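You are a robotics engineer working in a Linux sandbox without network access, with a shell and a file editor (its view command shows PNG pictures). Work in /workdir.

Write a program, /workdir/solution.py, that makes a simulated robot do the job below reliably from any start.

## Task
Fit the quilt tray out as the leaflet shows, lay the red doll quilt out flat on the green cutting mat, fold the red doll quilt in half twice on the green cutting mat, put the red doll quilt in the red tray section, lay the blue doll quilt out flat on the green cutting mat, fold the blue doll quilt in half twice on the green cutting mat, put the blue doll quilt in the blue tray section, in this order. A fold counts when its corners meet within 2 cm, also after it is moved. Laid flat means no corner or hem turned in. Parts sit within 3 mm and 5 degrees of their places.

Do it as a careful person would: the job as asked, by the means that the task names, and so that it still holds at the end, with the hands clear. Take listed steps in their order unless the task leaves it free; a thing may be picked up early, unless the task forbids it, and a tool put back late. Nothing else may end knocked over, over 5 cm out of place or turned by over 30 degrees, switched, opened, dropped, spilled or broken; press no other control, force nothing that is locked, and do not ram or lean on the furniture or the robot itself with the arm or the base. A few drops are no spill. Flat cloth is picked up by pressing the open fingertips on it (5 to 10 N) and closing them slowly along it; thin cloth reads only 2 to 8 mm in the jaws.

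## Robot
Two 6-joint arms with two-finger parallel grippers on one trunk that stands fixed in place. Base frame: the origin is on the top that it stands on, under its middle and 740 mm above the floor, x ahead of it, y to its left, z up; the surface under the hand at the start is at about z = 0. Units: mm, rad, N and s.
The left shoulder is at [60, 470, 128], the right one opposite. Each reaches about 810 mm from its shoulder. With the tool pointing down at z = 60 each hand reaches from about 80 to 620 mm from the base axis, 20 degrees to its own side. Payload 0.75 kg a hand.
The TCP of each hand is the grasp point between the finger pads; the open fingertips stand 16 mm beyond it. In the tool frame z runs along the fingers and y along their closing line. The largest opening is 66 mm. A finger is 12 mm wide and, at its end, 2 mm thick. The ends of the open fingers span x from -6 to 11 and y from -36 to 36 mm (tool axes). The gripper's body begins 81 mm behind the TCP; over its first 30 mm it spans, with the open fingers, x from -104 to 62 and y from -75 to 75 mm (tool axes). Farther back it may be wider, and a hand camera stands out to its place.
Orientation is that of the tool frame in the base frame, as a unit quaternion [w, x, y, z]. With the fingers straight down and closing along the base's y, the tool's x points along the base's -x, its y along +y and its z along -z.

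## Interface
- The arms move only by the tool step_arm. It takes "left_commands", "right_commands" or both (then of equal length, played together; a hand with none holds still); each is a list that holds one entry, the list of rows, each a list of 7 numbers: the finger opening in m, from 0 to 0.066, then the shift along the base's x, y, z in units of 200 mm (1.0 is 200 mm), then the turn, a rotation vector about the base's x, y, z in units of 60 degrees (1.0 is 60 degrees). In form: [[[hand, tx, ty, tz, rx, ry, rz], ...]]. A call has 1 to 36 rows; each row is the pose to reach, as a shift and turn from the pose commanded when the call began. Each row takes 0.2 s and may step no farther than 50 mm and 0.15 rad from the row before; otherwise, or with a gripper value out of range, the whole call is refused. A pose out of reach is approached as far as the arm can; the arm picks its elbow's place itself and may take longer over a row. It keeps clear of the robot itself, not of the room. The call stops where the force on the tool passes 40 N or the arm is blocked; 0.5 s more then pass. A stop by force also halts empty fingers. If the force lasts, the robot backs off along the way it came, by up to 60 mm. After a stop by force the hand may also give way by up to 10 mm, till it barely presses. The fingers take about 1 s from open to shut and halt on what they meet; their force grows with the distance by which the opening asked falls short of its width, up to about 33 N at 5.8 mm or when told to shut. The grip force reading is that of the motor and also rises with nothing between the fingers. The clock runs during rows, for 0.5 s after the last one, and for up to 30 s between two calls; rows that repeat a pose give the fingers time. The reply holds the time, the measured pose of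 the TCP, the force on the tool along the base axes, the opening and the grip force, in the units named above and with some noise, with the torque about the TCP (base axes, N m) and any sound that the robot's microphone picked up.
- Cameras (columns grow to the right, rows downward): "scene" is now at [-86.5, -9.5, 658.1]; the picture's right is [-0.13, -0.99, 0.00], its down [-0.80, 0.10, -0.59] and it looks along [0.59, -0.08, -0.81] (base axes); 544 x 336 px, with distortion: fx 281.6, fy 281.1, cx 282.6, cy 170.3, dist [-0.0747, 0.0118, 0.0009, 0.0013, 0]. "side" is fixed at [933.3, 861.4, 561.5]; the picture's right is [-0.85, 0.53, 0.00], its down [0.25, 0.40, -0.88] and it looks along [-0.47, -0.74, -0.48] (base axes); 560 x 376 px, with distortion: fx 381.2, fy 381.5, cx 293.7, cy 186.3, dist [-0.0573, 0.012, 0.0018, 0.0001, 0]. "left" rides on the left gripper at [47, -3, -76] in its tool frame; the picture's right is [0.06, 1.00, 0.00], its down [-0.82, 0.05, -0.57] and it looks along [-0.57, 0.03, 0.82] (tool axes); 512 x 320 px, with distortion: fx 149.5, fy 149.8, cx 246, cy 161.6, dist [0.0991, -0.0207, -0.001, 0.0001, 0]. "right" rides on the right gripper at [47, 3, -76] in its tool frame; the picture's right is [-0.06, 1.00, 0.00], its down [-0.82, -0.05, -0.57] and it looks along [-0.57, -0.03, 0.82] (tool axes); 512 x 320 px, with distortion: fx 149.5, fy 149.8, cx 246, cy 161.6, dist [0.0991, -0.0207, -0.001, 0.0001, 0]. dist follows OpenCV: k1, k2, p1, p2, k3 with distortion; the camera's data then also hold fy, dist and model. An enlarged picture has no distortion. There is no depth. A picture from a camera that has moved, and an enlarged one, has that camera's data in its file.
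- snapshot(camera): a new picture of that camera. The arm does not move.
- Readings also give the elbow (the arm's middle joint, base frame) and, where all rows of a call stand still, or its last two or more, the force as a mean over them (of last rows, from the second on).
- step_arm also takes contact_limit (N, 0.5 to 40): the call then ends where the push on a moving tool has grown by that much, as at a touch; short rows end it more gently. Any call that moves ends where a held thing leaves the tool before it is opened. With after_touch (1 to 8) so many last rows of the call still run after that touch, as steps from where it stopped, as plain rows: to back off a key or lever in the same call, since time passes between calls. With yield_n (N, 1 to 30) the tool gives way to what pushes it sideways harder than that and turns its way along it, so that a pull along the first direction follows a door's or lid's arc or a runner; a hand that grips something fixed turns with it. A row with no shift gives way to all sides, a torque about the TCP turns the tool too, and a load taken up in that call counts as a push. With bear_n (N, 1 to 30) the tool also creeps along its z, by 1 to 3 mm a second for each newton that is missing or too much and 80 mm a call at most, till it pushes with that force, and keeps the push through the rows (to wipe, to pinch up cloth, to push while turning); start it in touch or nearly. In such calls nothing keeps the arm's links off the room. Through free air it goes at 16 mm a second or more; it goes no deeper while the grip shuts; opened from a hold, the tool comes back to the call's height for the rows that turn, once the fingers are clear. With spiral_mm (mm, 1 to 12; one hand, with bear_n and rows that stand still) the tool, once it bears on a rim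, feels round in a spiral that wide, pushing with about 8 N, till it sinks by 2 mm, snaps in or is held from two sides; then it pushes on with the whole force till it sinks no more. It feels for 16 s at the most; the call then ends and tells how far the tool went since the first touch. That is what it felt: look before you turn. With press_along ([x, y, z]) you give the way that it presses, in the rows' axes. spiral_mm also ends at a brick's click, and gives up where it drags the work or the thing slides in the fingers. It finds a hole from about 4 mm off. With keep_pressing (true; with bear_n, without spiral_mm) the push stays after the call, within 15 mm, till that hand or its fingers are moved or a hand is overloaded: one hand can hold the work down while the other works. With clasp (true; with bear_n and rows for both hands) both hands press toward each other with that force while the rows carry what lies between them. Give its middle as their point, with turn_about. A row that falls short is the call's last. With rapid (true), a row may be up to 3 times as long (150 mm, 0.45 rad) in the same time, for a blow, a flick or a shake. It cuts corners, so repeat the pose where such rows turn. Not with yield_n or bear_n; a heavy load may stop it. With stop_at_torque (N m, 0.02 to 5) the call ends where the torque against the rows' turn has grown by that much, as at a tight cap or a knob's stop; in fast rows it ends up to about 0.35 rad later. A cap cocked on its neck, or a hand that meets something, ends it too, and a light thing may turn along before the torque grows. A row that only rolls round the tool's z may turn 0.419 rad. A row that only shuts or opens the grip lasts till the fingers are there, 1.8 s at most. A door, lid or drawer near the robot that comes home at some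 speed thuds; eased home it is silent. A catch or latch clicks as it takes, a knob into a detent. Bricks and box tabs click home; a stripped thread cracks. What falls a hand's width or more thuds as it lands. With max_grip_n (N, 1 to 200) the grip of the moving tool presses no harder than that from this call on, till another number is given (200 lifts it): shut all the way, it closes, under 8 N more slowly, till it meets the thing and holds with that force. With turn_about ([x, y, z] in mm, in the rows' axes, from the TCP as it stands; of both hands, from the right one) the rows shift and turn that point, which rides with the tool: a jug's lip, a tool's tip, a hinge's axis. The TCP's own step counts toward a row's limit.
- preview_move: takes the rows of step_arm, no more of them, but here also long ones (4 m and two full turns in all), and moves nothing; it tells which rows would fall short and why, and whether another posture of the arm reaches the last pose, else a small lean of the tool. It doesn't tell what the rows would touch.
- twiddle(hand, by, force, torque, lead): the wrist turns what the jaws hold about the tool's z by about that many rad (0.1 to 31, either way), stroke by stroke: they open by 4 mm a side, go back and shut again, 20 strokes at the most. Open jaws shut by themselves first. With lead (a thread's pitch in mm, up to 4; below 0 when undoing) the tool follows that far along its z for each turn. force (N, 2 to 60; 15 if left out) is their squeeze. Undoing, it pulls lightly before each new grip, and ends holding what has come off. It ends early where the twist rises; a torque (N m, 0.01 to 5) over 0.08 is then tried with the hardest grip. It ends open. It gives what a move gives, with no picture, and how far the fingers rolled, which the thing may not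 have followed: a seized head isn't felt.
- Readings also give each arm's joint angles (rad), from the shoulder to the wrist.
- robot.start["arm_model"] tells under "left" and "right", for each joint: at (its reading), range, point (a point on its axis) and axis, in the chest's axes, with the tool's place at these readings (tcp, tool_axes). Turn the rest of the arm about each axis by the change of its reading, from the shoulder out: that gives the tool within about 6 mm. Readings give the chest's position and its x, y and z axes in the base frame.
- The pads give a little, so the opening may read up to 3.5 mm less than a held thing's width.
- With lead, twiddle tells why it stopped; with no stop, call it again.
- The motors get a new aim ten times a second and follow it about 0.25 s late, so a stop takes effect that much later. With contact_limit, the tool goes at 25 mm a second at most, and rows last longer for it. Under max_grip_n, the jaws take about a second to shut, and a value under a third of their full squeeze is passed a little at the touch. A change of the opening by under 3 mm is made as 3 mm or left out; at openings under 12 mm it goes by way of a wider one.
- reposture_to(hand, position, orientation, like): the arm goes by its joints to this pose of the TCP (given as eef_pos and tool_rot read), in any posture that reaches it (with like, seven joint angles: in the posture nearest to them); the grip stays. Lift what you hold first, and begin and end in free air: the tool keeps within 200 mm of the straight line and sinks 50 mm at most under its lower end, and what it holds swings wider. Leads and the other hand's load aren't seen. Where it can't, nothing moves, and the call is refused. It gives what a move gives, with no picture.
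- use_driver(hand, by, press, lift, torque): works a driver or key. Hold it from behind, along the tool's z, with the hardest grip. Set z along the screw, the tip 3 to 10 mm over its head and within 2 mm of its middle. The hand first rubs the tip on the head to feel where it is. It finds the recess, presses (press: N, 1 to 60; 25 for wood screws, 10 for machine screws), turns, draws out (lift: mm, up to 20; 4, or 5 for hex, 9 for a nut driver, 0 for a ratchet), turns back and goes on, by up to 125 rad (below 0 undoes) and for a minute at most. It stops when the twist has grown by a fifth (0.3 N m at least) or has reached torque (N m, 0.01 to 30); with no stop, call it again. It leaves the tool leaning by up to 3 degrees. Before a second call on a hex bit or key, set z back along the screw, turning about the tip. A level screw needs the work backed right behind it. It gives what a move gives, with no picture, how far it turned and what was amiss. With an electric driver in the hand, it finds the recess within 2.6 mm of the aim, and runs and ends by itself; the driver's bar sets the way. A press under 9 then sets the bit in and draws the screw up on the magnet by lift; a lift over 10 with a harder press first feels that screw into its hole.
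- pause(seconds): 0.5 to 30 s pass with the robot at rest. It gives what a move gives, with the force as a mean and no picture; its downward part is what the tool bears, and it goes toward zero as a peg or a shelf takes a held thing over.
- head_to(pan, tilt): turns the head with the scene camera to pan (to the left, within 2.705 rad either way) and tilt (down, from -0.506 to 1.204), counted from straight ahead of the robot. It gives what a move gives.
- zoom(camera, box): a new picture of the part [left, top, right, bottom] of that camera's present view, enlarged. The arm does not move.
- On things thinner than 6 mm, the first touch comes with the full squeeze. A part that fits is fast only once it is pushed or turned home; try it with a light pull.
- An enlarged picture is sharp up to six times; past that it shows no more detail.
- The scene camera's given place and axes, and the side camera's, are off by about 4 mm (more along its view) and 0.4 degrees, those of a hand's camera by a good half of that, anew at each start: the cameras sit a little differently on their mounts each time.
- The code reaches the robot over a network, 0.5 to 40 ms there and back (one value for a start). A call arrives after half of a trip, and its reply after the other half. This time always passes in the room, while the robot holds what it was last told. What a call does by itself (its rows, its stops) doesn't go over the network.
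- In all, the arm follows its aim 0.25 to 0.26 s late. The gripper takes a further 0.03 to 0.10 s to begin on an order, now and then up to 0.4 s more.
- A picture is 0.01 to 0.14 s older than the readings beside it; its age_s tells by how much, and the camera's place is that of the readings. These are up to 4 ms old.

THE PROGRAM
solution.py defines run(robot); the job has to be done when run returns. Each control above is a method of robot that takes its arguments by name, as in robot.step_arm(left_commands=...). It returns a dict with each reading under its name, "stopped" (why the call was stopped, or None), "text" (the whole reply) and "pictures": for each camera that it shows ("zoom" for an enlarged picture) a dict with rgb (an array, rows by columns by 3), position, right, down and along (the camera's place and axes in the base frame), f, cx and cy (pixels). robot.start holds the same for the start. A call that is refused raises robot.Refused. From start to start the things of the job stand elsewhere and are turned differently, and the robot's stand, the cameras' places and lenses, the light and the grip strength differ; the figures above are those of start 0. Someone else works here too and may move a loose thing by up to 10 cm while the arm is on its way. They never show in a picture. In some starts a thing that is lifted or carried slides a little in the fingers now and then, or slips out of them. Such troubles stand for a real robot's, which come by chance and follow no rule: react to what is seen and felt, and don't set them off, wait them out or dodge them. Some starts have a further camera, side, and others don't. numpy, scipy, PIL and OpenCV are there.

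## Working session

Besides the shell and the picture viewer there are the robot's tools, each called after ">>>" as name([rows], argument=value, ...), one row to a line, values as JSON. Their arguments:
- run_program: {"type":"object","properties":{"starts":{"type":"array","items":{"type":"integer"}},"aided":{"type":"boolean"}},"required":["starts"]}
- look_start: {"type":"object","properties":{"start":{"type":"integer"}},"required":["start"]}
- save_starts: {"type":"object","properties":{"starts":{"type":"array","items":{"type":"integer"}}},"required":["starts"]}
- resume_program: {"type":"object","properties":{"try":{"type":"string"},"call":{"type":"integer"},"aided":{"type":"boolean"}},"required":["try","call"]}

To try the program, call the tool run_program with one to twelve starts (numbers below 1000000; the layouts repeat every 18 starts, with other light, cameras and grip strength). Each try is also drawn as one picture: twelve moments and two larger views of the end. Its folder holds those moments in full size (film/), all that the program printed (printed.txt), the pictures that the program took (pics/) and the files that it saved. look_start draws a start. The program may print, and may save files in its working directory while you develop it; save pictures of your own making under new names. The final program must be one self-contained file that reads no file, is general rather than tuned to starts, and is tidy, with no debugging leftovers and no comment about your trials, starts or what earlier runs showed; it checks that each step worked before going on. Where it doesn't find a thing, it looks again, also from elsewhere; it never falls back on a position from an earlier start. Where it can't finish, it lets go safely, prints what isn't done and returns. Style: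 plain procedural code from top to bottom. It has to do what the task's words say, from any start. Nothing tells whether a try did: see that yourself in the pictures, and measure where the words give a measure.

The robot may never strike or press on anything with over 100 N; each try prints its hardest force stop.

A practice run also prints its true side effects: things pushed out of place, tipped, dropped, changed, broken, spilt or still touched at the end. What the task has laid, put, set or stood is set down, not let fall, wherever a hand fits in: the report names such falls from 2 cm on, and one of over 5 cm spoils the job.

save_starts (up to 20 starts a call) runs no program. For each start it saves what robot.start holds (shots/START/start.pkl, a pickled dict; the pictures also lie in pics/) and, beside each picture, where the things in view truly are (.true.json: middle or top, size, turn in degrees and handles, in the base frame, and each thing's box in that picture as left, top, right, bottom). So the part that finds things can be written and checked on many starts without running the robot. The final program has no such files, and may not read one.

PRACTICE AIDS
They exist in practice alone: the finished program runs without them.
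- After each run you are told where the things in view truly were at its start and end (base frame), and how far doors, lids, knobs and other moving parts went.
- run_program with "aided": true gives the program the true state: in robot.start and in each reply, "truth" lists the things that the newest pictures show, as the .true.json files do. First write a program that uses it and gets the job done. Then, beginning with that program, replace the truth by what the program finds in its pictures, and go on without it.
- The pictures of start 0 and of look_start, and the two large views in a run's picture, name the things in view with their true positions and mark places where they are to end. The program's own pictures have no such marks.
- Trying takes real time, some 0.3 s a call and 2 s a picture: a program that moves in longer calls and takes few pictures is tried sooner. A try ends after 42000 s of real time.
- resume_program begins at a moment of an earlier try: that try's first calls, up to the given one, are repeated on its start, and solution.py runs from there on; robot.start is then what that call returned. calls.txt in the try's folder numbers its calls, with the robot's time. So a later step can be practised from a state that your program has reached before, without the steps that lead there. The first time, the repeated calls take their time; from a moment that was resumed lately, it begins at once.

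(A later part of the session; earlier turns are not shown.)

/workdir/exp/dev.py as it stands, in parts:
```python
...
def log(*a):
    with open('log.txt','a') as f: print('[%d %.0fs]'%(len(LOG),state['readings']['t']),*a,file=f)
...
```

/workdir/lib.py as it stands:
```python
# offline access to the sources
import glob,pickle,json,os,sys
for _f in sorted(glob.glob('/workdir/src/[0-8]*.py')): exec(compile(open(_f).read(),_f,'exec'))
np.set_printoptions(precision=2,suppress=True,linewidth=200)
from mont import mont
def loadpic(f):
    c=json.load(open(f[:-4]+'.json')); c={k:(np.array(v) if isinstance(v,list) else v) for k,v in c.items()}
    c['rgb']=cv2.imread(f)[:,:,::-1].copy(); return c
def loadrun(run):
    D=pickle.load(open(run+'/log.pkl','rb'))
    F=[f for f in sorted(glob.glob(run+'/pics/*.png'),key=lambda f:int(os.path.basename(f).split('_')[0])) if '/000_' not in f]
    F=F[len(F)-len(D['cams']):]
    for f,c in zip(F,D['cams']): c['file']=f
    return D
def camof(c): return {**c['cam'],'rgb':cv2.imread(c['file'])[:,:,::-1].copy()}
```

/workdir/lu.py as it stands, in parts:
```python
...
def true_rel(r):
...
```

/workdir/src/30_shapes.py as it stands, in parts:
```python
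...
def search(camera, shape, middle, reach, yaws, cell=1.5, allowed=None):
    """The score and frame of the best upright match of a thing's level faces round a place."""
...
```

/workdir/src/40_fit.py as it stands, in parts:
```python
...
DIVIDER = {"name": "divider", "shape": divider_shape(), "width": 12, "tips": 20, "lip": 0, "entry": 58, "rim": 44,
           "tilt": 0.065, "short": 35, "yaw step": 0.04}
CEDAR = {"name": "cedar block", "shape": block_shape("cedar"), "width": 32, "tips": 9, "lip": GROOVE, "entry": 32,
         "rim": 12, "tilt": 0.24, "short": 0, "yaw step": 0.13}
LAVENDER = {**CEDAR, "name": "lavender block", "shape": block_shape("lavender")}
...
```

>>> run_program(starts=[51,52,57,49,48,54,59,60,61,62,63,64], aided=true)

```text
start 51: the program ran to its end; ended at 218 s after 138 calls; force stops 0; side effects: none; picture: runs/057_start51/film.png
truly, at the start (base frame, mm): oak quilt tray middle [379.0, -417.0, 25.0], turned -90.0 degrees; tray divider middle [299.0, -245.0, 36.0], turned 6.0 degrees; cedar block middle [429.0, -231.0, 24.0], turned 6.0 degrees; lavender block middle [488.0, -225.0, 24.0], turned 6.0 degrees; cedar block middle [548.0, -218.0, 24.0], turned 6.0 degrees; red doll quilt middle [298.0, 218.0, 20.0], its own corners [[296.0, 214.0, 3.0], [377.0, 276.0, 10.0], [418.0, 149.0, 22.0], [221.0, 128.0, 3.0]], 35% lying open; green cutting mat top [380.0, -50.0, 0.0], turned -90.0 degrees; red tray section top [275.0, -418.0, 6.0], turned -90.0 degrees; blue doll quilt middle [548.0, 211.0, 22.0], its own corners [[460.0, 215.0, 3.0], [576.0, 277.0, 3.0], [668.0, 195.0, 9.0], [546.0, 214.0, 74.0]], 28% lying open; blue tray section top [483.0, -417.0, 6.0], turned -90.0 degrees; fittings holder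 middle [384.0, -236.0, 10.0], turned -84.0 degrees
truly, at the end (base frame, mm): oak quilt tray middle [379.0, -417.0, 25.0], turned -90.0 degrees; tray divider middle [379.0, -418.0, 34.0], turned 90.0 degrees; cedar block middle [379.0, -358.0, 54.0], turned 0.0 degrees; lavender block middle [379.0, -418.0, 54.0], turned 1.0 degrees; cedar block middle [379.0, -478.0, 54.0], turned 1.0 degrees; red doll quilt middle [298.0, 218.0, 20.0], its own corners [[296.0, 214.0, 3.0], [377.0, 276.0, 10.0], [418.0, 149.0, 22.0], [221.0, 128.0, 3.0]], 35% lying open; green cutting mat top [380.0, -50.0, 0.0], turned -90.0 degrees; red tray section top [275.0, -418.0, 6.0], turned -90.0 degrees; blue doll quilt middle [548.0, 211.0, 22.0], its own corners [[460.0, 215.0, 3.0], [576.0, 277.0, 3.0], [668.0, 195.0, 9.0], [546.0, 214.0, 74.0]], 28% lying open; blue tray section top [483.0, -417.0, 6.0], turned -90.0 degrees; fittings holder middle [384.0, -236.0, 10.0], turned -84.0 degrees
wall 636 sim 218

start 52: the program ran to its end; ended at 235 s after 144 calls; force stops 0; side effects: none; picture: runs/057_start52/film.png
truly, at the start (base frame, mm): oak quilt tray middle [381.0, -418.0, 25.0], turned -92.0 degrees; tray divider middle [290.0, -234.0, 36.0], turned 1.0 degrees; cedar block middle [420.0, -233.0, 24.0], turned 1.0 degrees; lavender block middle [480.0, -232.0, 24.0], turned 1.0 degrees; cedar block middle [540.0, -231.0, 24.0], turned 1.0 degrees; red doll quilt middle [298.0, 218.0, 20.0], its own corners [[296.0, 214.0, 3.0], [377.0, 276.0, 10.0], [418.0, 149.0, 22.0], [221.0, 128.0, 3.0]], 35% lying open; green cutting mat top [380.0, -50.0, 0.0], turned -90.0 degrees; red tray section top [277.0, -415.0, 6.0], turned -92.0 degrees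; blue doll quilt middle [548.0, 211.0, 22.0], its own corners [[460.0, 215.0, 3.0], [576.0, 277.0, 3.0], [668.0, 195.0, 9.0], [546.0, 214.0, 74.0]], 28% lying open; blue tray section top [485.0, -421.0, 6.0], turned -92.0 degrees; fittings holder middle [375.0, -233.0, 10.0], turned -89.0 degrees
truly, at the end (base frame, mm): oak quilt tray middle [381.0, -418.0, 25.0], turned -92.0 degrees; tray divider middle [381.0, -419.0, 34.0], turned 88.0 degrees; cedar block middle [382.0, -360.0, 54.0], turned -2.0 degrees; lavender block middle [381.0, -419.0, 54.0], turned -2.0 degrees; cedar block middle [379.0, -480.0, 54.0], turned -1.0 degrees; red doll quilt middle [298.0, 218.0, 20.0], its own corners [[296.0, 214.0, 3.0], [377.0, 276.0, 10.0], [418.0, 149.0, 22.0], [221.0, 128.0, 3.0]], 35% lying open; green cutting mat top [380.0, -50.0, 0.0], turned -90.0 degrees; red tray section top [277.0, -415.0, 6.0], turned -92.0 degrees; blue doll quilt middle [548.0, 211.0, 22.0], its own corners [[460.0, 215.0, 3.0], [576.0, 277.0, 3.0], [668.0, 195.0, 9.0], [546.0, 214.0, 74.0]], 28% lying open; blue tray section top [485.0, -421.0, 6.0], turned -92.0 degrees; fittings holder middle [375.0, -235.0, 10.0], turned -89.0 degrees
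wall 682 sim 234

start 57: the program ran to its end; ended at 219 s after 133 calls; force stops 0; side effects: none; picture: runs/057_start57/film.png
truly, at the start (base frame, mm): oak quilt tray middle [373.0, -419.0, 25.0], turned -90.0 degrees; tray divider middle [298.0, -246.0, 36.0], turned 3.0 degrees; cedar block middle [428.0, -239.0, 24.0], turned 3.0 degrees; lavender block middle [487.0, -235.0, 24.0], turned 3.0 degrees; cedar block middle [547.0, -232.0, 24.0], turned 3.0 degrees; red doll quilt middle [298.0, 218.0, 20.0], its own corners [[296.0, 214.0, 3.0], [377.0, 276.0, 10.0], [418.0, 149.0, 22.0], [221.0, 128.0, 3.0]], 35% lying open; green cutting mat top [380.0, -50.0, 0.0], turned -90.0 degrees; red tray section top [269.0, -418.0, 6.0], turned -90.0 degrees; blue doll quilt middle [548.0, 211.0, 22.0], its own corners [[460.0, 215.0, 3.0], [576.0, 277.0, 3.0], [668.0, 195.0, 9.0], [546.0, 214.0, 74.0]], 28% lying open; blue tray section top [477.0, -419.0, 6.0], turned -90.0 degrees; fittings holder middle [383.0, -241.0, 10.0], turned -87.0 degrees
truly, at the end (base frame, mm): oak quilt tray middle [373.0, -419.0, 25.0], turned -90.0 degrees; tray divider middle [373.0, -419.0, 34.0], turned 90.0 degrees; cedar block middle [373.0, -359.0, 54.0], turned 0.0 degrees; lavender block middle [373.0, -419.0, 54.0], turned 0.0 degrees; cedar block middle [373.0, -479.0, 54.0], turned 0.0 degrees; red doll quilt middle [298.0, 218.0, 20.0], its own corners [[296.0, 214.0, 3.0], [377.0, 276.0, 10.0], [418.0, 149.0, 22.0], [221.0, 128.0, 3.0]], 35% lying open; green cutting mat top [380.0, -50.0, 0.0], turned -90.0 degrees; red tray section top [269.0, -418.0, 6.0], turned -90.0 degrees; blue doll quilt middle [548.0, 211.0, 22.0],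 its own corners [[460.0, 215.0, 3.0], [576.0, 277.0, 3.0], [668.0, 195.0, 9.0], [546.0, 214.0, 74.0]], 28% lying open; blue tray section top [477.0, -419.0, 6.0], turned -90.0 degrees; fittings holder middle [383.0, -242.0, 10.0], turned -86.0 degrees
wall 627 sim 219

start 49: the program ran to its end; ended at 247 s after 150 calls; force stops 0; side effects: none; picture: runs/057_start49/film.png
truly, at the start (base frame, mm): oak quilt tray middle [378.0, -359.0, 25.0], turned -90.0 degrees; tray divider middle [290.0, -195.0, 36.0], turned 0.0 degrees; cedar block middle [420.0, -195.0, 24.0], turned 0.0 degrees; lavender block middle [480.0, -195.0, 24.0], turned 0.0 degrees; cedar block middle [540.0, -195.0, 24.0], turned 0.0 degrees; red doll quilt middle [298.0, 268.0, 20.0], its own corners [[296.0, 264.0, 3.0], [377.0, 326.0, 10.0], [418.0, 199.0, 22.0], [221.0, 178.0, 3.0]], 35% lying open; green cutting mat top [380.0, 0.0, 0.0], turned -90.0 degrees; red tray section top [274.0, -360.0, 6.0], turned -90.0 degrees; blue doll quilt middle [548.0, 261.0, 22.0], its own corners [[460.0, 265.0, 3.0], [576.0, 327.0, 3.0], [668.0, 245.0, 9.0], [546.0, 264.0, 74.0]], 28% lying open; blue tray section top [482.0, -359.0, 6.0], turned -90.0 degrees; fittings holder middle [375.0, -195.0, 10.0], turned -90.0 degrees
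truly, at the end (base frame, mm): oak quilt tray middle [377.0, -360.0, 25.0], turned -90.0 degrees; tray divider middle [378.0, -361.0, 34.0], turned 90.0 degrees; cedar block middle [378.0, -302.0, 54.0], turned 0.0 degrees; lavender block middle [378.0, -361.0, 54.0], turned 0.0 degrees; cedar block middle [378.0, -422.0, 54.0], turned 0.0 degrees; red doll quilt middle [298.0, 268.0, 20.0], its own corners [[296.0, 264.0, 3.0], [377.0, 326.0, 10.0], [418.0, 199.0, 22.0], [221.0, 178.0, 3.0]], 35% lying open; green cutting mat top [380.0, 0.0, 0.0], turned -90.0 degrees; red tray section top [273.0, -361.0, 6.0], turned -90.0 degrees; blue doll quilt middle [548.0, 261.0, 22.0], its own corners [[460.0, 265.0, 3.0], [576.0, 327.0, 3.0], [668.0, 245.0, 9.0], [546.0, 264.0, 74.0]], 28% lying open; blue tray section top [481.0, -360.0, 6.0], turned -90.0 degrees; fittings holder middle [375.0, -197.0, 10.0], turned -89.0 degrees
wall 723 sim 247

start 48: the program ran to its end; ended at 214 s after 137 calls; force stops 0; side effects: none; picture: runs/057_start48/film.png
truly, at the start (base frame, mm): oak quilt tray middle [372.0, -356.0, 25.0], turned -89.0 degrees; tray divider middle [290.0, -195.0, 36.0], turned 0.0 degrees; cedar block middle [420.0, -195.0, 24.0], turned 0.0 degrees; lavender block middle [480.0, -195.0, 24.0], turned 0.0 degrees; cedar block middle [540.0, -195.0, 24.0], turned 0.0 degrees; red doll quilt middle [298.0, 268.0, 20.0], its own corners [[296.0, 264.0, 3.0], [377.0, 326.0, 10.0], [418.0, 199.0, 22.0], [221.0, 178.0, 3.0]], 35% lying open; green cutting mat top [380.0, 0.0, 0.0], turned -90.0 degrees; red tray section top [268.0, -357.0, 6.0], turned -89.0 degrees; blue doll quilt middle [548.0, 261.0, 22.0], its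 own corners [[460.0, 265.0, 3.0], [576.0, 327.0, 3.0], [668.0, 245.0, 9.0], [546.0, 264.0, 74.0]], 28% lying open; blue tray section top [476.0, -355.0, 6.0], turned -89.0 degrees; fittings holder middle [375.0, -195.0, 10.0], turned -90.0 degrees; quilt tray leaflet middle [690.0, -50.0, 133.0], turned -90.0 degrees
truly, at the end (base frame, mm): oak quilt tray middle [371.0, -357.0, 25.0], turned -89.0 degrees; tray divider middle [372.0, -358.0, 34.0], turned 91.0 degrees; cedar block middle [371.0, -297.0, 54.0], turned 1.0 degrees; lavender block middle [372.0, -358.0, 54.0], turned 1.0 degrees; cedar block middle [373.0, -418.0, 54.0], turned 1.0 degrees; red doll quilt middle [298.0, 268.0, 20.0], its own corners [[296.0, 264.0, 3.0], [377.0, 326.0, 10.0], [418.0, 199.0, 22.0], [221.0, 178.0, 3.0]], 35% lying open; green cutting mat top [380.0, 0.0, 0.0], turned -90.0 degrees; red tray section top [267.0, -358.0, 6.0], turned -89.0 degrees; blue doll quilt middle [548.0, 261.0, 22.0], its own corners [[460.0, 265.0, 3.0], [576.0, 327.0, 3.0], [668.0, 245.0, 9.0], [546.0, 264.0, 74.0]], 28% lying open; blue tray section top [475.0, -355.0, 6.0], turned -89.0 degrees; fittings holder middle [375.0, -197.0, 10.0], turned -89.0 degrees
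wall 630 sim 214

start 54: the program ran to its end; ended at 255 s after 148 calls; force stops 0; side effects: none; picture: runs/057_start54/film.png
truly, at the start (base frame, mm): oak quilt tray middle [379.0, -368.0, 25.0], turned -87.0 degrees; tray divider middle [290.0, -195.0, 36.0], turned 0.0 degrees; cedar block middle [420.0, -195.0, 24.0], turned 0.0 degrees; lavender block middle [480.0, -195.0, 24.0], turned 0.0 degrees; cedar block middle [540.0, -195.0, 24.0], turned 0.0 degrees; red doll quilt middle [298.0, 268.0, 20.0], its own corners [[296.0, 264.0, 3.0], [377.0, 326.0, 10.0], [418.0, 199.0, 22.0], [221.0, 178.0, 3.0]], 35% lying open; green cutting mat top [380.0, 0.0, 0.0], turned -90.0 degrees; red tray section top [275.0, -373.0, 6.0], turned -87.0 degrees; blue doll quilt middle [548.0, 261.0, 22.0], its own corners [[460.0, 265.0, 3.0], [576.0, 327.0, 3.0], [668.0, 245.0, 9.0], [546.0, 264.0, 74.0]], 28% lying open; blue tray section top [483.0, -362.0, 6.0], turned -87.0 degrees; fittings holder middle [375.0, -195.0, 10.0], turned -90.0 degrees; quilt tray leaflet middle [690.0, -50.0, 133.0], turned -90.0 degrees
truly, at the end (base frame, mm): oak quilt tray middle [379.0, -368.0, 25.0], turned -87.0 degrees; tray divider middle [379.0, -369.0, 34.0], turned 93.0 degrees; cedar block middle [376.0, -310.0, 54.0], turned 3.0 degrees; lavender block middle [379.0, -369.0, 54.0], turned 3.0 degrees; cedar block middle [382.0, -430.0, 54.0], turned 3.0 degrees; red doll quilt middle [298.0, 268.0, 20.0], its own corners [[296.0, 264.0, 3.0], [377.0, 326.0, 10.0], [418.0, 199.0, 22.0], [221.0, 178.0, 3.0]], 35% lying open; green cutting mat top [380.0, 0.0, 0.0], turned -90.0 degrees; red tray section top [275.0, -374.0, 6.0],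 turned -87.0 degrees; blue doll quilt middle [548.0, 261.0, 22.0], its own corners [[460.0, 265.0, 3.0], [576.0, 327.0, 3.0], [668.0, 245.0, 9.0], [546.0, 264.0, 74.0]], 28% lying open; blue tray section top [483.0, -363.0, 6.0], turned -87.0 degrees; fittings holder middle [375.0, -197.0, 10.0], turned -89.0 degrees
wall 771 sim 255

start 59: the program ran to its end; ended at 208 s after 128 calls; force stops 0; side effects: none; picture: runs/057_start59/film.png
truly, at the start (base frame, mm): oak quilt tray middle [375.0, -349.0, 25.0], turned -91.0 degrees; tray divider middle [290.0, -195.0, 36.0], turned 0.0 degrees; cedar block middle [420.0, -195.0, 24.0], turned 0.0 degrees; lavender block middle [480.0, -195.0, 24.0], turned 0.0 degrees; cedar block middle [540.0, -195.0, 24.0], turned 0.0 degrees; red doll quilt middle [298.0, 268.0, 20.0], its own corners [[296.0, 264.0, 3.0], [377.0, 326.0, 10.0], [418.0, 199.0, 22.0], [221.0, 178.0, 3.0]], 35% lying open; green cutting mat top [380.0, 0.0, 0.0], turned -90.0 degrees; red tray section top [271.0, -347.0, 6.0], turned -91.0 degrees; blue doll quilt middle [548.0, 261.0, 22.0], its own corners [[460.0, 265.0, 3.0], [576.0, 327.0, 3.0], [668.0, 245.0, 9.0], [546.0, 264.0, 74.0]], 28% lying open; blue tray section top [479.0, -351.0, 6.0], turned -91.0 degrees; fittings holder middle [375.0, -195.0, 10.0], turned -90.0 degrees; quilt tray leaflet middle [690.0, -50.0, 133.0], turned -90.0 degrees
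truly, at the end (base frame, mm): oak quilt tray middle [374.0, -349.0, 25.0], turned -91.0 degrees; tray divider middle [375.0, -350.0, 34.0], turned 89.0 degrees; cedar block middle [376.0, -290.0, 54.0], turned -1.0 degrees; lavender block middle [375.0, -349.0, 54.0], turned -1.0 degrees; cedar block middle [374.0, -410.0, 54.0], turned -1.0 degrees; red doll quilt middle [298.0, 268.0, 20.0], its own corners [[296.0, 264.0, 3.0], [377.0, 326.0, 10.0], [418.0, 199.0, 22.0], [221.0, 178.0, 3.0]], 35% lying open; green cutting mat top [380.0, 0.0, 0.0], turned -90.0 degrees; red tray section top [270.0, -347.0, 6.0], turned -91.0 degrees; blue doll quilt middle [548.0, 261.0, 22.0], its own corners [[460.0, 265.0, 3.0], [576.0, 327.0, 3.0], [668.0, 245.0, 9.0], [546.0, 264.0, 74.0]], 28% lying open; blue tray section top [478.0, -351.0, 6.0], turned -91.0 degrees; fittings holder middle [375.0, -196.0, 10.0], turned -90.0 degrees
wall 579 sim 208

start 60: the program ran to its end; ended at 213 s after 132 calls; force stops 0; side effects: none; picture: runs/057_start60/film.png
truly, at the start (base frame, mm): oak quilt tray middle [380.0, -412.0, 25.0], turned -90.0 degrees; tray divider middle [291.0, -224.0, 36.0], turned -1.0 degrees; cedar block middle [421.0, -225.0, 24.0], turned -1.0 degrees; lavender block middle [481.0, -226.0, 24.0], turned -1.0 degrees; cedar block middle [541.0, -227.0, 24.0], turned -1.0 degrees; red doll quilt middle [298.0, 218.0, 20.0], its own corners [[296.0, 214.0, 3.0], [377.0, 276.0, 10.0], [418.0, 149.0, 22.0], [221.0, 128.0, 3.0]], 35% lying open; green cutting mat top [380.0, -50.0, 0.0], turned -90.0 degrees; red tray section top [276.0, -412.0, 6.0], turned -90.0 degrees; blue doll quilt middle [548.0, 211.0, 22.0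], its own corners [[460.0, 215.0, 3.0], [576.0, 277.0, 3.0], [668.0, 195.0, 9.0], [546.0, 214.0, 74.0]], 28% lying open; blue tray section top [484.0, -412.0, 6.0], turned -90.0 degrees; fittings holder middle [376.0, -225.0, 10.0], turned -91.0 degrees
truly, at the end (base frame, mm): oak quilt tray middle [380.0, -412.0, 25.0], turned -90.0 degrees; tray divider middle [380.0, -413.0, 34.0], turned 90.0 degrees; cedar block middle [380.0, -353.0, 54.0], turned 0.0 degrees; lavender block middle [380.0, -413.0, 54.0], turned 0.0 degrees; cedar block middle [380.0, -473.0, 54.0], turned 0.0 degrees; red doll quilt middle [298.0, 218.0, 20.0], its own corners [[296.0, 214.0, 3.0], [377.0, 276.0, 10.0], [418.0, 149.0, 22.0], [221.0, 128.0, 3.0]], 35% lying open; green cutting mat top [380.0, -50.0, 0.0], turned -90.0 degrees; red tray section top [276.0, -412.0, 6.0], turned -90.0 degrees; blue doll quilt middle [548.0, 211.0, 22.0], its own corners [[460.0, 215.0, 3.0], [576.0, 277.0, 3.0], [668.0, 195.0, 9.0], [546.0, 214.0, 74.0]], 28% lying open; blue tray section top [484.0, -412.0, 6.0], turned -90.0 degrees; fittings holder middle [376.0, -225.0, 10.0], turned -91.0 degrees
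wall 619 sim 213

start 61: the program ran to its end; ended at 214 s after 136 calls; force stops 0; side effects: none; picture: runs/057_start61/film.png
truly, at the start (base frame, mm): oak quilt tray middle [385.0, -360.0, 25.0], turned -90.0 degrees; tray divider middle [295.0, -192.0, 36.0], turned -1.0 degrees; cedar block middle [425.0, -194.0, 24.0], turned -1.0 degrees; lavender block middle [485.0, -195.0, 24.0], turned -1.0 degrees; cedar block middle [545.0, -196.0, 24.0], turned -1.0 degrees; red doll quilt middle [298.0, 268.0, 20.0], its own corners [[296.0, 264.0, 3.0], [377.0, 326.0, 10.0], [418.0, 199.0, 22.0], [221.0, 178.0, 3.0]], 35% lying open; green cutting mat top [380.0, 0.0, 0.0], turned -90.0 degrees; red tray section top [281.0, -360.0, 6.0], turned -90.0 degrees; blue doll quilt middle [548.0, 261.0, 22.0], its own corners [[460.0, 265.0, 3.0], [576.0, 327.0, 3.0], [668.0, 245.0, 9.0], [546.0, 264.0, 74.0]], 28% lying open; blue tray section top [489.0, -360.0, 6.0], turned -90.0 degrees; fittings holder middle [380.0, -194.0, 10.0], turned -91.0 degrees; quilt tray leaflet middle [690.0, -50.0, 133.0], turned -90.0 degrees
truly, at the end (base frame, mm): oak quilt tray middle [385.0, -360.0, 25.0], turned -90.0 degrees; tray divider middle [385.0, -361.0, 34.0], turned 90.0 degrees; cedar block middle [386.0, -301.0, 54.0], turned 0.0 degrees; lavender block middle [386.0, -361.0, 54.0], turned 0.0 degrees; cedar block middle [386.0, -421.0, 54.0], turned 0.0 degrees; red doll quilt middle [298.0, 268.0, 20.0], its own corners [[296.0, 264.0, 3.0], [377.0, 326.0, 10.0], [418.0, 199.0, 22.0], [221.0, 178.0, 3.0]], 35% lying open; green cutting mat top [380.0, 0.0, 0.0], turned -90.0 degrees; red tray section top [281.0, -360.0, 6.0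], turned -90.0 degrees; blue doll quilt middle [548.0, 261.0, 22.0], its own corners [[460.0, 265.0, 3.0], [576.0, 327.0, 3.0], [668.0, 245.0, 9.0], [546.0, 264.0, 74.0]], 28% lying open; blue tray section top [489.0, -360.0, 6.0], turned -90.0 degrees; fittings holder middle [379.0, -197.0, 10.0], turned -90.0 degrees
wall 622 sim 214

start 62: the program ran to its end; ended at 229 s after 141 calls; force stops 0; side effects: none; picture: runs/057_start62/film.png
truly, at the start (base frame, mm): oak quilt tray middle [379.0, -353.0, 25.0], turned -92.0 degrees; tray divider middle [302.0, -194.0, 36.0], turned 0.0 degrees; cedar block middle [432.0, -195.0, 24.0], turned 0.0 degrees; lavender block middle [492.0, -195.0, 24.0], turned 0.0 degrees; cedar block middle [552.0, -195.0, 24.0], turned 0.0 degrees; red doll quilt middle [298.0, 268.0, 20.0], its own corners [[296.0, 264.0, 3.0], [377.0, 326.0, 10.0], [418.0, 199.0, 22.0], [221.0, 178.0, 3.0]], 35% lying open; green cutting mat top [380.0, 0.0, 0.0], turned -90.0 degrees; red tray section top [275.0, -350.0, 6.0], turned -92.0 degrees; blue doll quilt middle [548.0, 261.0, 22.0], its own corners [[460.0, 265.0, 3.0], [576.0, 327.0, 3.0], [668.0, 245.0, 9.0], [546.0, 264.0, 74.0]], 28% lying open; blue tray section top [483.0, -356.0, 6.0], turned -92.0 degrees; fittings holder middle [387.0, -195.0, 10.0], turned -90.0 degrees; quilt tray leaflet middle [690.0, -50.0, 133.0], turned -90.0 degrees
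truly, at the end (base frame, mm): oak quilt tray middle [378.0, -353.0, 25.0], turned -92.0 degrees; tray divider middle [379.0, -354.0, 34.0], turned 88.0 degrees; cedar block middle [381.0, -294.0, 54.0], turned -2.0 degrees; lavender block middle [379.0, -355.0, 54.0], turned -2.0 degrees; cedar block middle [377.0, -415.0, 54.0], turned -2.0 degrees; red doll quilt middle [298.0, 268.0, 20.0], its own corners [[296.0, 264.0, 3.0], [377.0, 326.0, 10.0], [418.0, 199.0, 22.0], [221.0, 178.0, 3.0]], 35% lying open; green cutting mat top [380.0, 0.0, 0.0], turned -90.0 degrees; red tray section top [274.0, -350.0, 6.0], turned -92.0 degrees; blue doll quilt middle [548.0, 261.0, 22.0], its own corners [[460.0, 265.0, 3.0], [576.0, 327.0, 3.0], [668.0, 245.0, 9.0], [546.0, 264.0, 74.0]], 28% lying open; blue tray section top [482.0, -357.0, 6.0], turned -92.0 degrees; fittings holder middle [387.0, -196.0, 10.0], turned -90.0 degrees
wall 663 sim 229

start 63: the program ran to its end; ended at 209 s after 132 calls; force stops 0; side effects: none; picture: runs/057_start63/film.png
truly, at the start (base frame, mm): oak quilt tray middle [380.0, -418.0, 25.0], turned -92.0 degrees; tray divider middle [306.0, -229.0, 36.0], turned -2.0 degrees; cedar block middle [436.0, -234.0, 24.0], turned -2.0 degrees; lavender block middle [496.0, -236.0, 24.0], turned -2.0 degrees; cedar block middle [556.0, -238.0, 24.0], turned -2.0 degrees; red doll quilt middle [298.0, 218.0, 20.0], its own corners [[296.0, 214.0, 3.0], [377.0, 276.0, 10.0], [418.0, 149.0, 22.0], [221.0, 128.0, 3.0]], 35% lying open; green cutting mat top [380.0, -50.0, 0.0], turned -90.0 degrees; red tray section top [276.0, -414.0, 6.0], turned -92.0 degrees; blue doll quilt middle [548.0, 211.0, 22.0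], its own corners [[460.0, 215.0, 3.0], [576.0, 277.0, 3.0], [668.0, 195.0, 9.0], [546.0, 214.0, 74.0]], 28% lying open; blue tray section top [484.0, -422.0, 6.0], turned -92.0 degrees; fittings holder middle [391.0, -232.0, 10.0], turned -92.0 degrees
truly, at the end (base frame, mm): oak quilt tray middle [379.0, -418.0, 25.0], turned -92.0 degrees; tray divider middle [379.0, -419.0, 34.0], turned 88.0 degrees; cedar block middle [382.0, -360.0, 54.0], turned -2.0 degrees; lavender block middle [380.0, -420.0, 54.0], turned -2.0 degrees; cedar block middle [377.0, -480.0, 54.0], turned -2.0 degrees; red doll quilt middle [298.0, 218.0, 20.0], its own corners [[296.0, 214.0, 3.0], [377.0, 276.0, 10.0], [418.0, 149.0, 22.0], [221.0, 128.0, 3.0]], 35% lying open; green cutting mat top [380.0, -50.0, 0.0], turned -90.0 degrees; red tray section top [276.0, -414.0, 6.0], turned -92.0 degrees; blue doll quilt middle [548.0, 211.0, 22.0], its own corners [[460.0, 215.0, 3.0], [576.0, 277.0, 3.0], [668.0, 195.0, 9.0], [546.0, 214.0, 74.0]], 28% lying open; blue tray section top [483.0, -422.0, 6.0], turned -92.0 degrees; fittings holder middle [390.0, -235.0, 10.0], turned -91.0 degrees
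wall 601 sim 209

start 64: the program ran to its end; ended at 227 s after 145 calls; force stops 0; side effects: none; picture: runs/057_start64/film.png
truly, at the start (base frame, mm): oak quilt tray middle [378.0, -350.0, 25.0], turned -91.0 degrees; tray divider middle [290.0, -195.0, 36.0], turned 0.0 degrees; cedar block middle [420.0, -195.0, 24.0], turned 0.0 degrees; lavender block middle [480.0, -195.0, 24.0], turned 0.0 degrees; cedar block middle [540.0, -195.0, 24.0], turned 0.0 degrees; red doll quilt middle [298.0, 268.0, 20.0], its own corners [[296.0, 264.0, 3.0], [377.0, 326.0, 10.0], [418.0, 199.0, 22.0], [221.0, 178.0, 3.0]], 35% lying open; green cutting mat top [380.0, 0.0, 0.0], turned -90.0 degrees; red tray section top [274.0, -348.0, 6.0], turned -91.0 degrees; blue doll quilt middle [548.0, 261.0, 22.0], its own corners [[460.0, 265.0, 3.0], [576.0, 327.0, 3.0], [668.0, 245.0, 9.0], [546.0, 264.0, 74.0]], 28% lying open; blue tray section top [482.0, -352.0, 6.0], turned -91.0 degrees; fittings holder middle [375.0, -195.0, 10.0], turned -90.0 degrees; quilt tray leaflet middle [690.0, -50.0, 133.0], turned -90.0 degrees
truly, at the end (base frame, mm): oak quilt tray middle [377.0, -351.0, 25.0], turned -91.0 degrees; tray divider middle [377.0, -352.0, 34.0], turned 89.0 degrees; cedar block middle [379.0, -292.0, 54.0], turned -1.0 degrees; lavender block middle [378.0, -352.0, 54.0], turned -1.0 degrees; cedar block middle [377.0, -412.0, 54.0], turned -1.0 degrees; red doll quilt middle [298.0, 268.0, 20.0], its own corners [[296.0, 264.0, 3.0], [377.0, 326.0, 10.0], [418.0, 199.0, 22.0], [221.0, 178.0, 3.0]], 35% lying open; green cutting mat top [380.0, 0.0, 0.0], turned -90.0 degrees; red tray section top [273.0, -349.0, 6.0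], turned -91.0 degrees; blue doll quilt middle [548.0, 261.0, 22.0], its own corners [[460.0, 265.0, 3.0], [576.0, 327.0, 3.0], [668.0, 245.0, 9.0], [546.0, 264.0, 74.0]], 28% lying open; blue tray section top [481.0, -353.0, 6.0], turned -91.0 degrees; fittings holder middle [375.0, -197.0, 10.0], turned -90.0 degrees
wall 655 sim 227
```

```bash
cd /workdir; cp -r src tmp/src_057; grep -h "push_home ->" runs/057_*/log.txt | awk '{print $NF}' | sort | uniq -c; grep -h "take -> None" runs/057_*/log.txt | wc -l; python3 - <<'E'
from lu import *
import re
A=[]
for run in sorted(glob.glob('runs/057_*')):
    D=loadrun(run); L=open(run+'/log.txt').read().split('\n'); last=None
    for l in L:
        m=re.search(r'\] line_up \.\.\. (divider|cedar block|lavender block) (\S+)',l)
        if m: cur=({'divider':DIVIDER,'cedar block':CEDAR,'lavender block':LAVENDER}[m.group(1)],None if m.group(1)=='divider' else float(m.group(2))); n=0
        m=re.search(r'\]   pic (\d+) scene',l)
        if m: last=D['cams'][int(m.group(1))]
        if 'part_in_hand ->' in l: n+=1
        if 'line_up ->' in l: h=l.split('->')[1]
        if 'push_home ->' in l:
            t=true_rel(dict(cams=[last]*4,part=cur[0],notch=cur[1])); A.append((cur[1] is None,*t[0],t[1],n))
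            if 'False' in l or abs(t[0][0])>1.5: print(run,cur[0]['name'],cur[1],t,n,h,l[-5:])
A=np.array(A,float)
for k in (1,0): print(A[A[:,0]==k,1:].mean(0),A[A[:,0]==k,1:].std(0))
E
```

```text
     48 True
0
runs/057_start49 lavender block 0.0 (array([-2.,  3., 34.]), 14, 0.0) 5  [3.5 -0.0 9.5 | yaw 180.0 tilt 1.5 0.0]  True
runs/057_start51 cedar block 60.0 (array([-2.,  2., 31.]), 13, 0.0) 2  [-2.3 -0.0 9.2 | yaw -180.0 tilt -0.7 0.0]  True
runs/057_start54 cedar block 60.0 (array([-1.75,  2.18, 32.  ]), 13, 0.0) 2  [0.1 -0.0 6.3 | yaw -180.0 tilt -0.8 0.0]  True
[-0.18  2.08 58.33  4.    2.25] [0.38 0.28 0.85 0.   0.43]
[-0.49  2.81 31.67 13.25  2.61] [0.67 0.61 0.85 0.43 0.89]
```

```bash
cd /workdir; for s in 47 48 49 50 53 54 55 56 58; do echo "== $s"; grep -E "MATCH|<< (corner_offset|fold_twice|lies_in|put_away|clamp_open|lower_corners|quilt_has_moved True)|TRUE.*(stowed|fold_by_end|paend|clshut)" runs/056_start$s/log.txt | sed -E 's/^\[[0-9]+ ([0-9]+)s\] /\1 /; s/<< //; s/pack at.*order/order/; s/ z \[.*top/ top/; s/lower_corners \[\[.*/lc ok/' | awk '{printf "%s; ", $0} /fold_twice|put_away|stowed/{print ""}' | sed -E 's/; [0-9]+ /; /g' | cut -c1-420; done
```

```text
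== 47
338 lc ok; MATCH 0.61; corner_offset [1.0, 12.0]; MATCH 0.80; corner_offset [4.0, -6.5]; lc ok; MATCH 0.64; corner_offset [-0.9, 7.7]; fold_twice True; 
432 TRUE red clshut order [2 3 0 1] d [[6, -6], [0, -3], [2, 6]] top 53.0 SPREAD 13; clamp_open_end True; TRUE red paend order [2 3 0 1] d [[7, -4], [-3, 7], [-2, 21]] top 68.0 SPREAD 27; MATCH 0.84; lies_in_section True; put_away True; 
457 TRUE red stowed order [2 3 0 1] d [[6, -16], [10, -14], [10, -8]] top 49.0 SPREAD 17; 
653 lc ok; MATCH 0.73; corner_offset [13.5, 9.5]; fold_twice False; 
780 lc ok; MATCH 0.69; corner_offset [-0.8, 8.5]; MATCH 0.47; corner_offset [4.8, -3.2]; lc ok; MATCH 0.39; corner_offset [9.4, -8.1]; fold_twice True; 
874 TRUE blue clshut order [3 2 1 0] d [[-6, -3], [3, -5], [-7, 13]] top 51.0 SPREAD 21; clamp_open_end True; TRUE blue paend order [3 2 1 0] d [[-3, -6], [7, -8], [-9, 14]] top 71.0 SPREAD 27; MATCH 0.66; lies_in_section True; put_away True; 
900 TRUE blue stowed order [3 2 1 0] d [[-4, -5], [5, -11], [1, 6]] top 42.0 SPREAD 17; 
== 48
490 lc ok; MATCH 0.49; corner_offset [0.5, 10.5]; MATCH 0.45; corner_offset [4.5, -3.0]; lc ok; MATCH 0.47; corner_offset [-0.9, -5.0]; fold_twice True; 
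584 TRUE red clshut order [0 3 2 1] d [[-5, -6], [-8, -4], [-7, 16]] top 58.0 SPREAD 22; clamp_open_end True; TRUE red paend order [0 3 2 1] d [[1, -10], [-5, -3], [-9, 30]] top 72.0 SPREAD 41; MATCH 0.78; lies_in_section True; put_away True; 
609 TRUE red stowed order [0 3 2 1] d [[-4, -11], [2, -13], [0, -2]] top 35.0 SPREAD 13; 
720 lc ok; MATCH 0.81; corner_offset [0.5, 9.5]; MATCH 0.48; corner_offset [3.6, -4.4]; lc ok; MATCH 0.45; corner_offset [-3.0, -1.5]; fold_twice True; 
814 TRUE blue clshut order [1 2 3 0] d [[-3, -9], [-4, -7], [-13, -3]] top 52.0 SPREAD 13; clamp_open_end False; put_away False; 
823 TRUE blue stowed order [1 2 3 0] d [[-8, -7], [-5, -4], [-5, -1]] top 31.0 SPREAD 11; 
== 49
619 lc ok; MATCH 0.71; corner_offset [8.2, 8.3]; MATCH 0.72; corner_offset [4.1, -5.4]; lc ok; MATCH 0.58; corner_offset [-2.0, 1.0]; fold_twice True; 
712 TRUE red clshut order [1 2 3 0] d [[-4, -6], [-6, -7], [-7, 3]] top 48.0 SPREAD 10; clamp_open_end True; TRUE red paend order [1 2 3 0] d [[-4, -8], [-9, -1], [-14, 16]] top 66.0 SPREAD 26; MATCH 0.92; lies_in_section True; put_away True; 
737 TRUE red stowed order [1 2 3 0] d [[2, -9], [5, -10], [3, 3]] top 35.0 SPREAD 13; 
873 lc ok; MATCH 0.81; corner_offset [3.0, 10.4]; MATCH 0.71; corner_offset [1.9, -4.0]; lc ok; MATCH 0.50; corner_offset [-1.5, -1.5]; fold_twice True; 
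967 TRUE blue clshut order [3 0 1 2] d [[-12, -6], [-13, 0], [-17, 8]] top 50.0 SPREAD 19; clamp_open_end True; TRUE blue paend order [3 0 1 2] d [[-12, -2], [-16, 10], [-20, 21]] top 71.0 SPREAD 29; MATCH 0.59; lies_in_section True; put_away True; 
992 TRUE blue stowed order [3 0 1 2] d [[-2, -10], [0, -8], [-4, -2]] top 43.0 SPREAD 10; 
== 50
339 lc ok; MATCH 0.69; corner_offset [9.2, 9.3]; MATCH 0.87; corner_offset [3.4, -2.7]; lc ok; MATCH 0.48; corner_offset [0.8, -2.1]; fold_twice True; 
432 TRUE red clshut order [2 3 0 1] d [[4, -4], [1, 0], [-7, 7]] top 53.0 SPREAD 16; clamp_open_end True; TRUE red paend order [2 3 0 1] d [[10, -5], [-2, 23], [-9, 31]] top 71.0 SPREAD 41; MATCH 0.72; lies_in_section True; put_away True; 
457 TRUE red stowed order [2 3 0 1] d [[4, -13], [10, -13], [-3, -1]] top 48.0 SPREAD 18; 
664 lower_corners None; fold_twice False; 
932 lc ok; MATCH 0.57; corner_offset [2.7, 6.9]; MATCH 0.77; corner_offset [2.5, -1.1]; lc ok; MATCH 0.51; corner_offset [-0.5, -1.5]; fold_twice True; 
1027 TRUE blue clshut order [2 1 0 3] d [[-12, -5], [-10, -5], [-15, 4]] top 50.0 SPREAD 16; clamp_open_end True; TRUE blue paend order [2 1 0 3] d [[-9, -6], [-8, 0], [-15, 12]] top 69.0 SPREAD 19; MATCH 0.79; lies_in_section True; put_away True; 
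1053 TRUE blue stowed order [2 1 0 3] d [[0, -12], [2, -10], [-4, 0]] top 38.0 SPREAD 13; 
== 53
331 lower_corners None; fold_twice False; 
523 lc ok; MATCH 0.64; corner_offset [1.0, 10.0]; MATCH 0.76; corner_offset [9.9, -2.7]; lc ok; MATCH 0.62; corner_offset [0.8, 2.9]; fold_twice True; 
618 TRUE red clshut order [0 1 2 3] d [[7, -3], [2, -4], [-1, 6]] top 56.0 SPREAD 12; clamp_open_end True; TRUE red paend order [0 1 3 2] d [[11, -6], [-2, 14], [2, 4]] top 64.0 SPREAD 24; MATCH 0.82; lies_in_section True; put_away True; 
643 TRUE red stowed order [0 1 2 3] d [[7, -9], [12, -15], [0, -1]] top 54.0 SPREAD 19; 
781 lc ok; MATCH 0.84; corner_offset [11.0, 8.0]; fold_twice False; 
870 lc ok; MATCH 0.77; corner_offset [1.5, 9.4]; MATCH 0.44; corner_offset [7.6, -2.8]; lc ok; MATCH 0.48; corner_offset [-1.0, -0.0]; fold_twice True; 
965 TRUE blue clshut order [1 2 3 0] d [[-4, -7], [-8, -7], [-10, 0]] top 51.0 SPREAD 11; clamp_open_end True; TRUE blue paend order [1 2 3 0] d [[2, -10], [-4, -6], [-9, 6]] top 66.0 SPREAD 19; MATCH 0.60; lies_in_section True; put_away True; 
991 TRUE blue stowed order [1 2 3 0] d [[0, -11], [4, -12], [0, -3]] top 41.0 SPREAD 13; 
== 54
440 lc ok; MATCH 0.66; corner_offset [4.8, 12.6]; MATCH 0.80; corner_offset [1.9, -0.7]; lc ok; MATCH 0.53; corner_offset [-2.1, 2.8]; fold_twice True; 
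536 TRUE red clshut order [2 3 0 1] d [[6, -3], [5, 0], [-1, 2]] top 54.0 SPREAD 9; clamp_open_end True; TRUE red paend order [2 3 0 1] d [[-1, 2], [-9, 12], [-15, 18]] top 74.0 SPREAD 23; MATCH 0.75; lies_in_section True; put_away True; 
562 TRUE red stowed order [2 3 0 1] d [[8, -10], [10, -1], [0, 5]] top 49.0 SPREAD 17; 
671 lc ok; MATCH 0.76; corner_offset [0.8, 11.0]; MATCH 0.56; corner_offset [3.9, -3.6]; lc ok; MATCH 0.55; corner_offset [-2.0, -0.5]; fold_twice True; 
767 TRUE blue clshut order [1 2 3 0] d [[-6, -8], [-7, -6], [-13, -1]] top 52.0 SPREAD 13; clamp_open_end True; TRUE blue paend order [1 2 3 0] d [[-4, -10], [-8, -4], [-18, 9]] top 73.0 SPREAD 24; MATCH 0.68; lies_in_section True; put_away True; 
793 TRUE blue stowed order [1 2 3 0] d [[2, -12], [3, -8], [0, -3]] top 38.0 SPREAD 12; 
== 55
435 lc ok; MATCH 0.91; corner_offset [-7.7, 13.2]; MATCH 0.81; corner_offset [-1.5, -2.5]; lc ok; MATCH 0.60; corner_offset [0.1, 14.1]; fold_twice False; 
616 lc ok; MATCH 0.62; corner_offset [-0.5, 9.6]; MATCH 0.49; corner_offset [12.0, -6.6]; fold_twice False; 
682 lc ok; MATCH 0.79; corner_offset [0.4, 8.0]; MATCH 0.74; corner_offset [3.7, -3.8]; lc ok; MATCH 0.40; corner_offset [1.5, -0.0]; fold_twice True; 
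779 TRUE red clshut order [3 2 1 0] d [[-5, -3], [2, -10], [-1, 4]] top 54.0 SPREAD 14; clamp_open_end True; TRUE red paend order [3 2 0 1] d [[-4, -4], [-3, 11], [2, -4]] top 68.0 SPREAD 16; MATCH 0.71; lies_in_section True; put_away True; 
804 TRUE red stowed order [3 2 1 0] d [[1, -5], [12, -11], [5, 5]] top 48.0 SPREAD 17; 
968 lc ok; MATCH 0.31; corner_offset [-0.7, 19.0]; MATCH 0.59; corner_offset [-0.6, -3.0]; lc ok; MATCH 0.57; corner_offset [-1.0, 0.0]; fold_twice True; 
1064 TRUE blue clshut order [1 2 3 0] d [[-5, -6], [-4, -10], [-8, -1]] top 55.0 SPREAD 11; clamp_open_end True; TRUE blue paend order [1 2 3 0] d [[-5, -7], [-7, -6], [-14, 8]] top 75.0 SPREAD 17; MATCH 0.59; lies_in_section True; put_away True; 
1090 TRUE blue stowed order [1 2 3 0] d [[-1, -8], [5, -11], [-1, 2]] top 43.0 SPREAD 14; 
== 56
314 lower_corners None; fold_twice False; 
431 lc ok; MATCH 0.84; corner_offset [2.1, 10.8]; MATCH 0.78; corner_offset [2.6, -3.4]; lc ok; MATCH 0.61; corner_offset [0.5, 1.0]; fold_twice True; 
526 TRUE red clshut order [1 2 3 0] d [[-5, -4], [-2, -8], [-4, 2]] top 47.0 SPREAD 10; clamp_open_end True; TRUE red paend order [1 2 3 0] d [[-2, -5], [0, -3], [-3, 9]] top 63.0 SPREAD 14; MATCH 0.88; lies_in_section True; put_away True; 
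550 TRUE red stowed order [1 2 3 0] d [[0, -5], [9, -12], [2, 3]] top 42.0 SPREAD 17; 
685 lc ok; MATCH 0.29; corner_offset [inf, inf]; fold_twice False; 
915 lc ok; MATCH 0.42; corner_offset [-0.0, 10.5]; MATCH 0.38; corner_offset [7.0, -10.2]; fold_twice False; 
1043 lc ok; MATCH 0.65; corner_offset [1.2, 10.0]; MATCH 0.82; corner_offset [4.1, -3.9]; lc ok; MATCH 0.61; corner_offset [0.4, 2.5]; fold_twice True; 
1138 TRUE blue clshut order [2 3 0 1] d [[3, -4], [-3, -7], [0, -1]] top 52.0 SPREAD 8; clamp_open_end True; TRUE blue paend order [2 3 0 1] d [[7, -6], [-3, -6], [-1, 6]] top 70.0 SPREAD 14; MATCH 0.79; lies_in_section True; put_away True; 
1164 TRUE blue stowed order [2 3 0 1] d [[4, -13], [-2, -11], [1, -4]] top 46.0 SPREAD 14; 
== 58
353 lc ok; MATCH 0.86; corner_offset [-1.1, 11.6]; MATCH 0.76; corner_offset [2.7, -4.9]; lc ok; MATCH 0.83; corner_offset [7.0, -0.6]; fold_twice True; 
449 TRUE red clshut order [1 2 3 0] d [[-4, -5], [-14, -5], [-12, 7]] top 47.0 SPREAD 15; clamp_open_end True; TRUE red paend order [1 2 3 0] d [[4, -5], [-16, 4], [-15, 20]] top 64.0 SPREAD 31; MATCH 0.84; lies_in_section True; put_away True; 
474 TRUE red stowed order [1 2 3 0] d [[-4, -7], [2, -8], [-3, 7]] top 41.0 SPREAD 16; 
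610 lc ok; MATCH 0.84; corner_offset [7.0, 8.0]; MATCH 0.42; corner_offset [5.2, -3.7]; lc ok; MATCH 0.37; corner_offset [1.5, -2.0]; fold_twice True; 
705 TRUE blue clshut order [3 2 1 0] d [[-2, -4], [0, -1], [-4, 7]] top 46.0 SPREAD 11; clamp_open_end True; TRUE blue paend order [3 2 1 0] d [[2, -7], [2, -2], [-7, 14]] top 63.0 SPREAD 23; MATCH 0.61; lies_in_section True; put_away True; 
731 TRUE blue stowed order [3 2 1 0] d [[3, -11], [10, -11], [4, 1]] top 44.0 SPREAD 15; 
```

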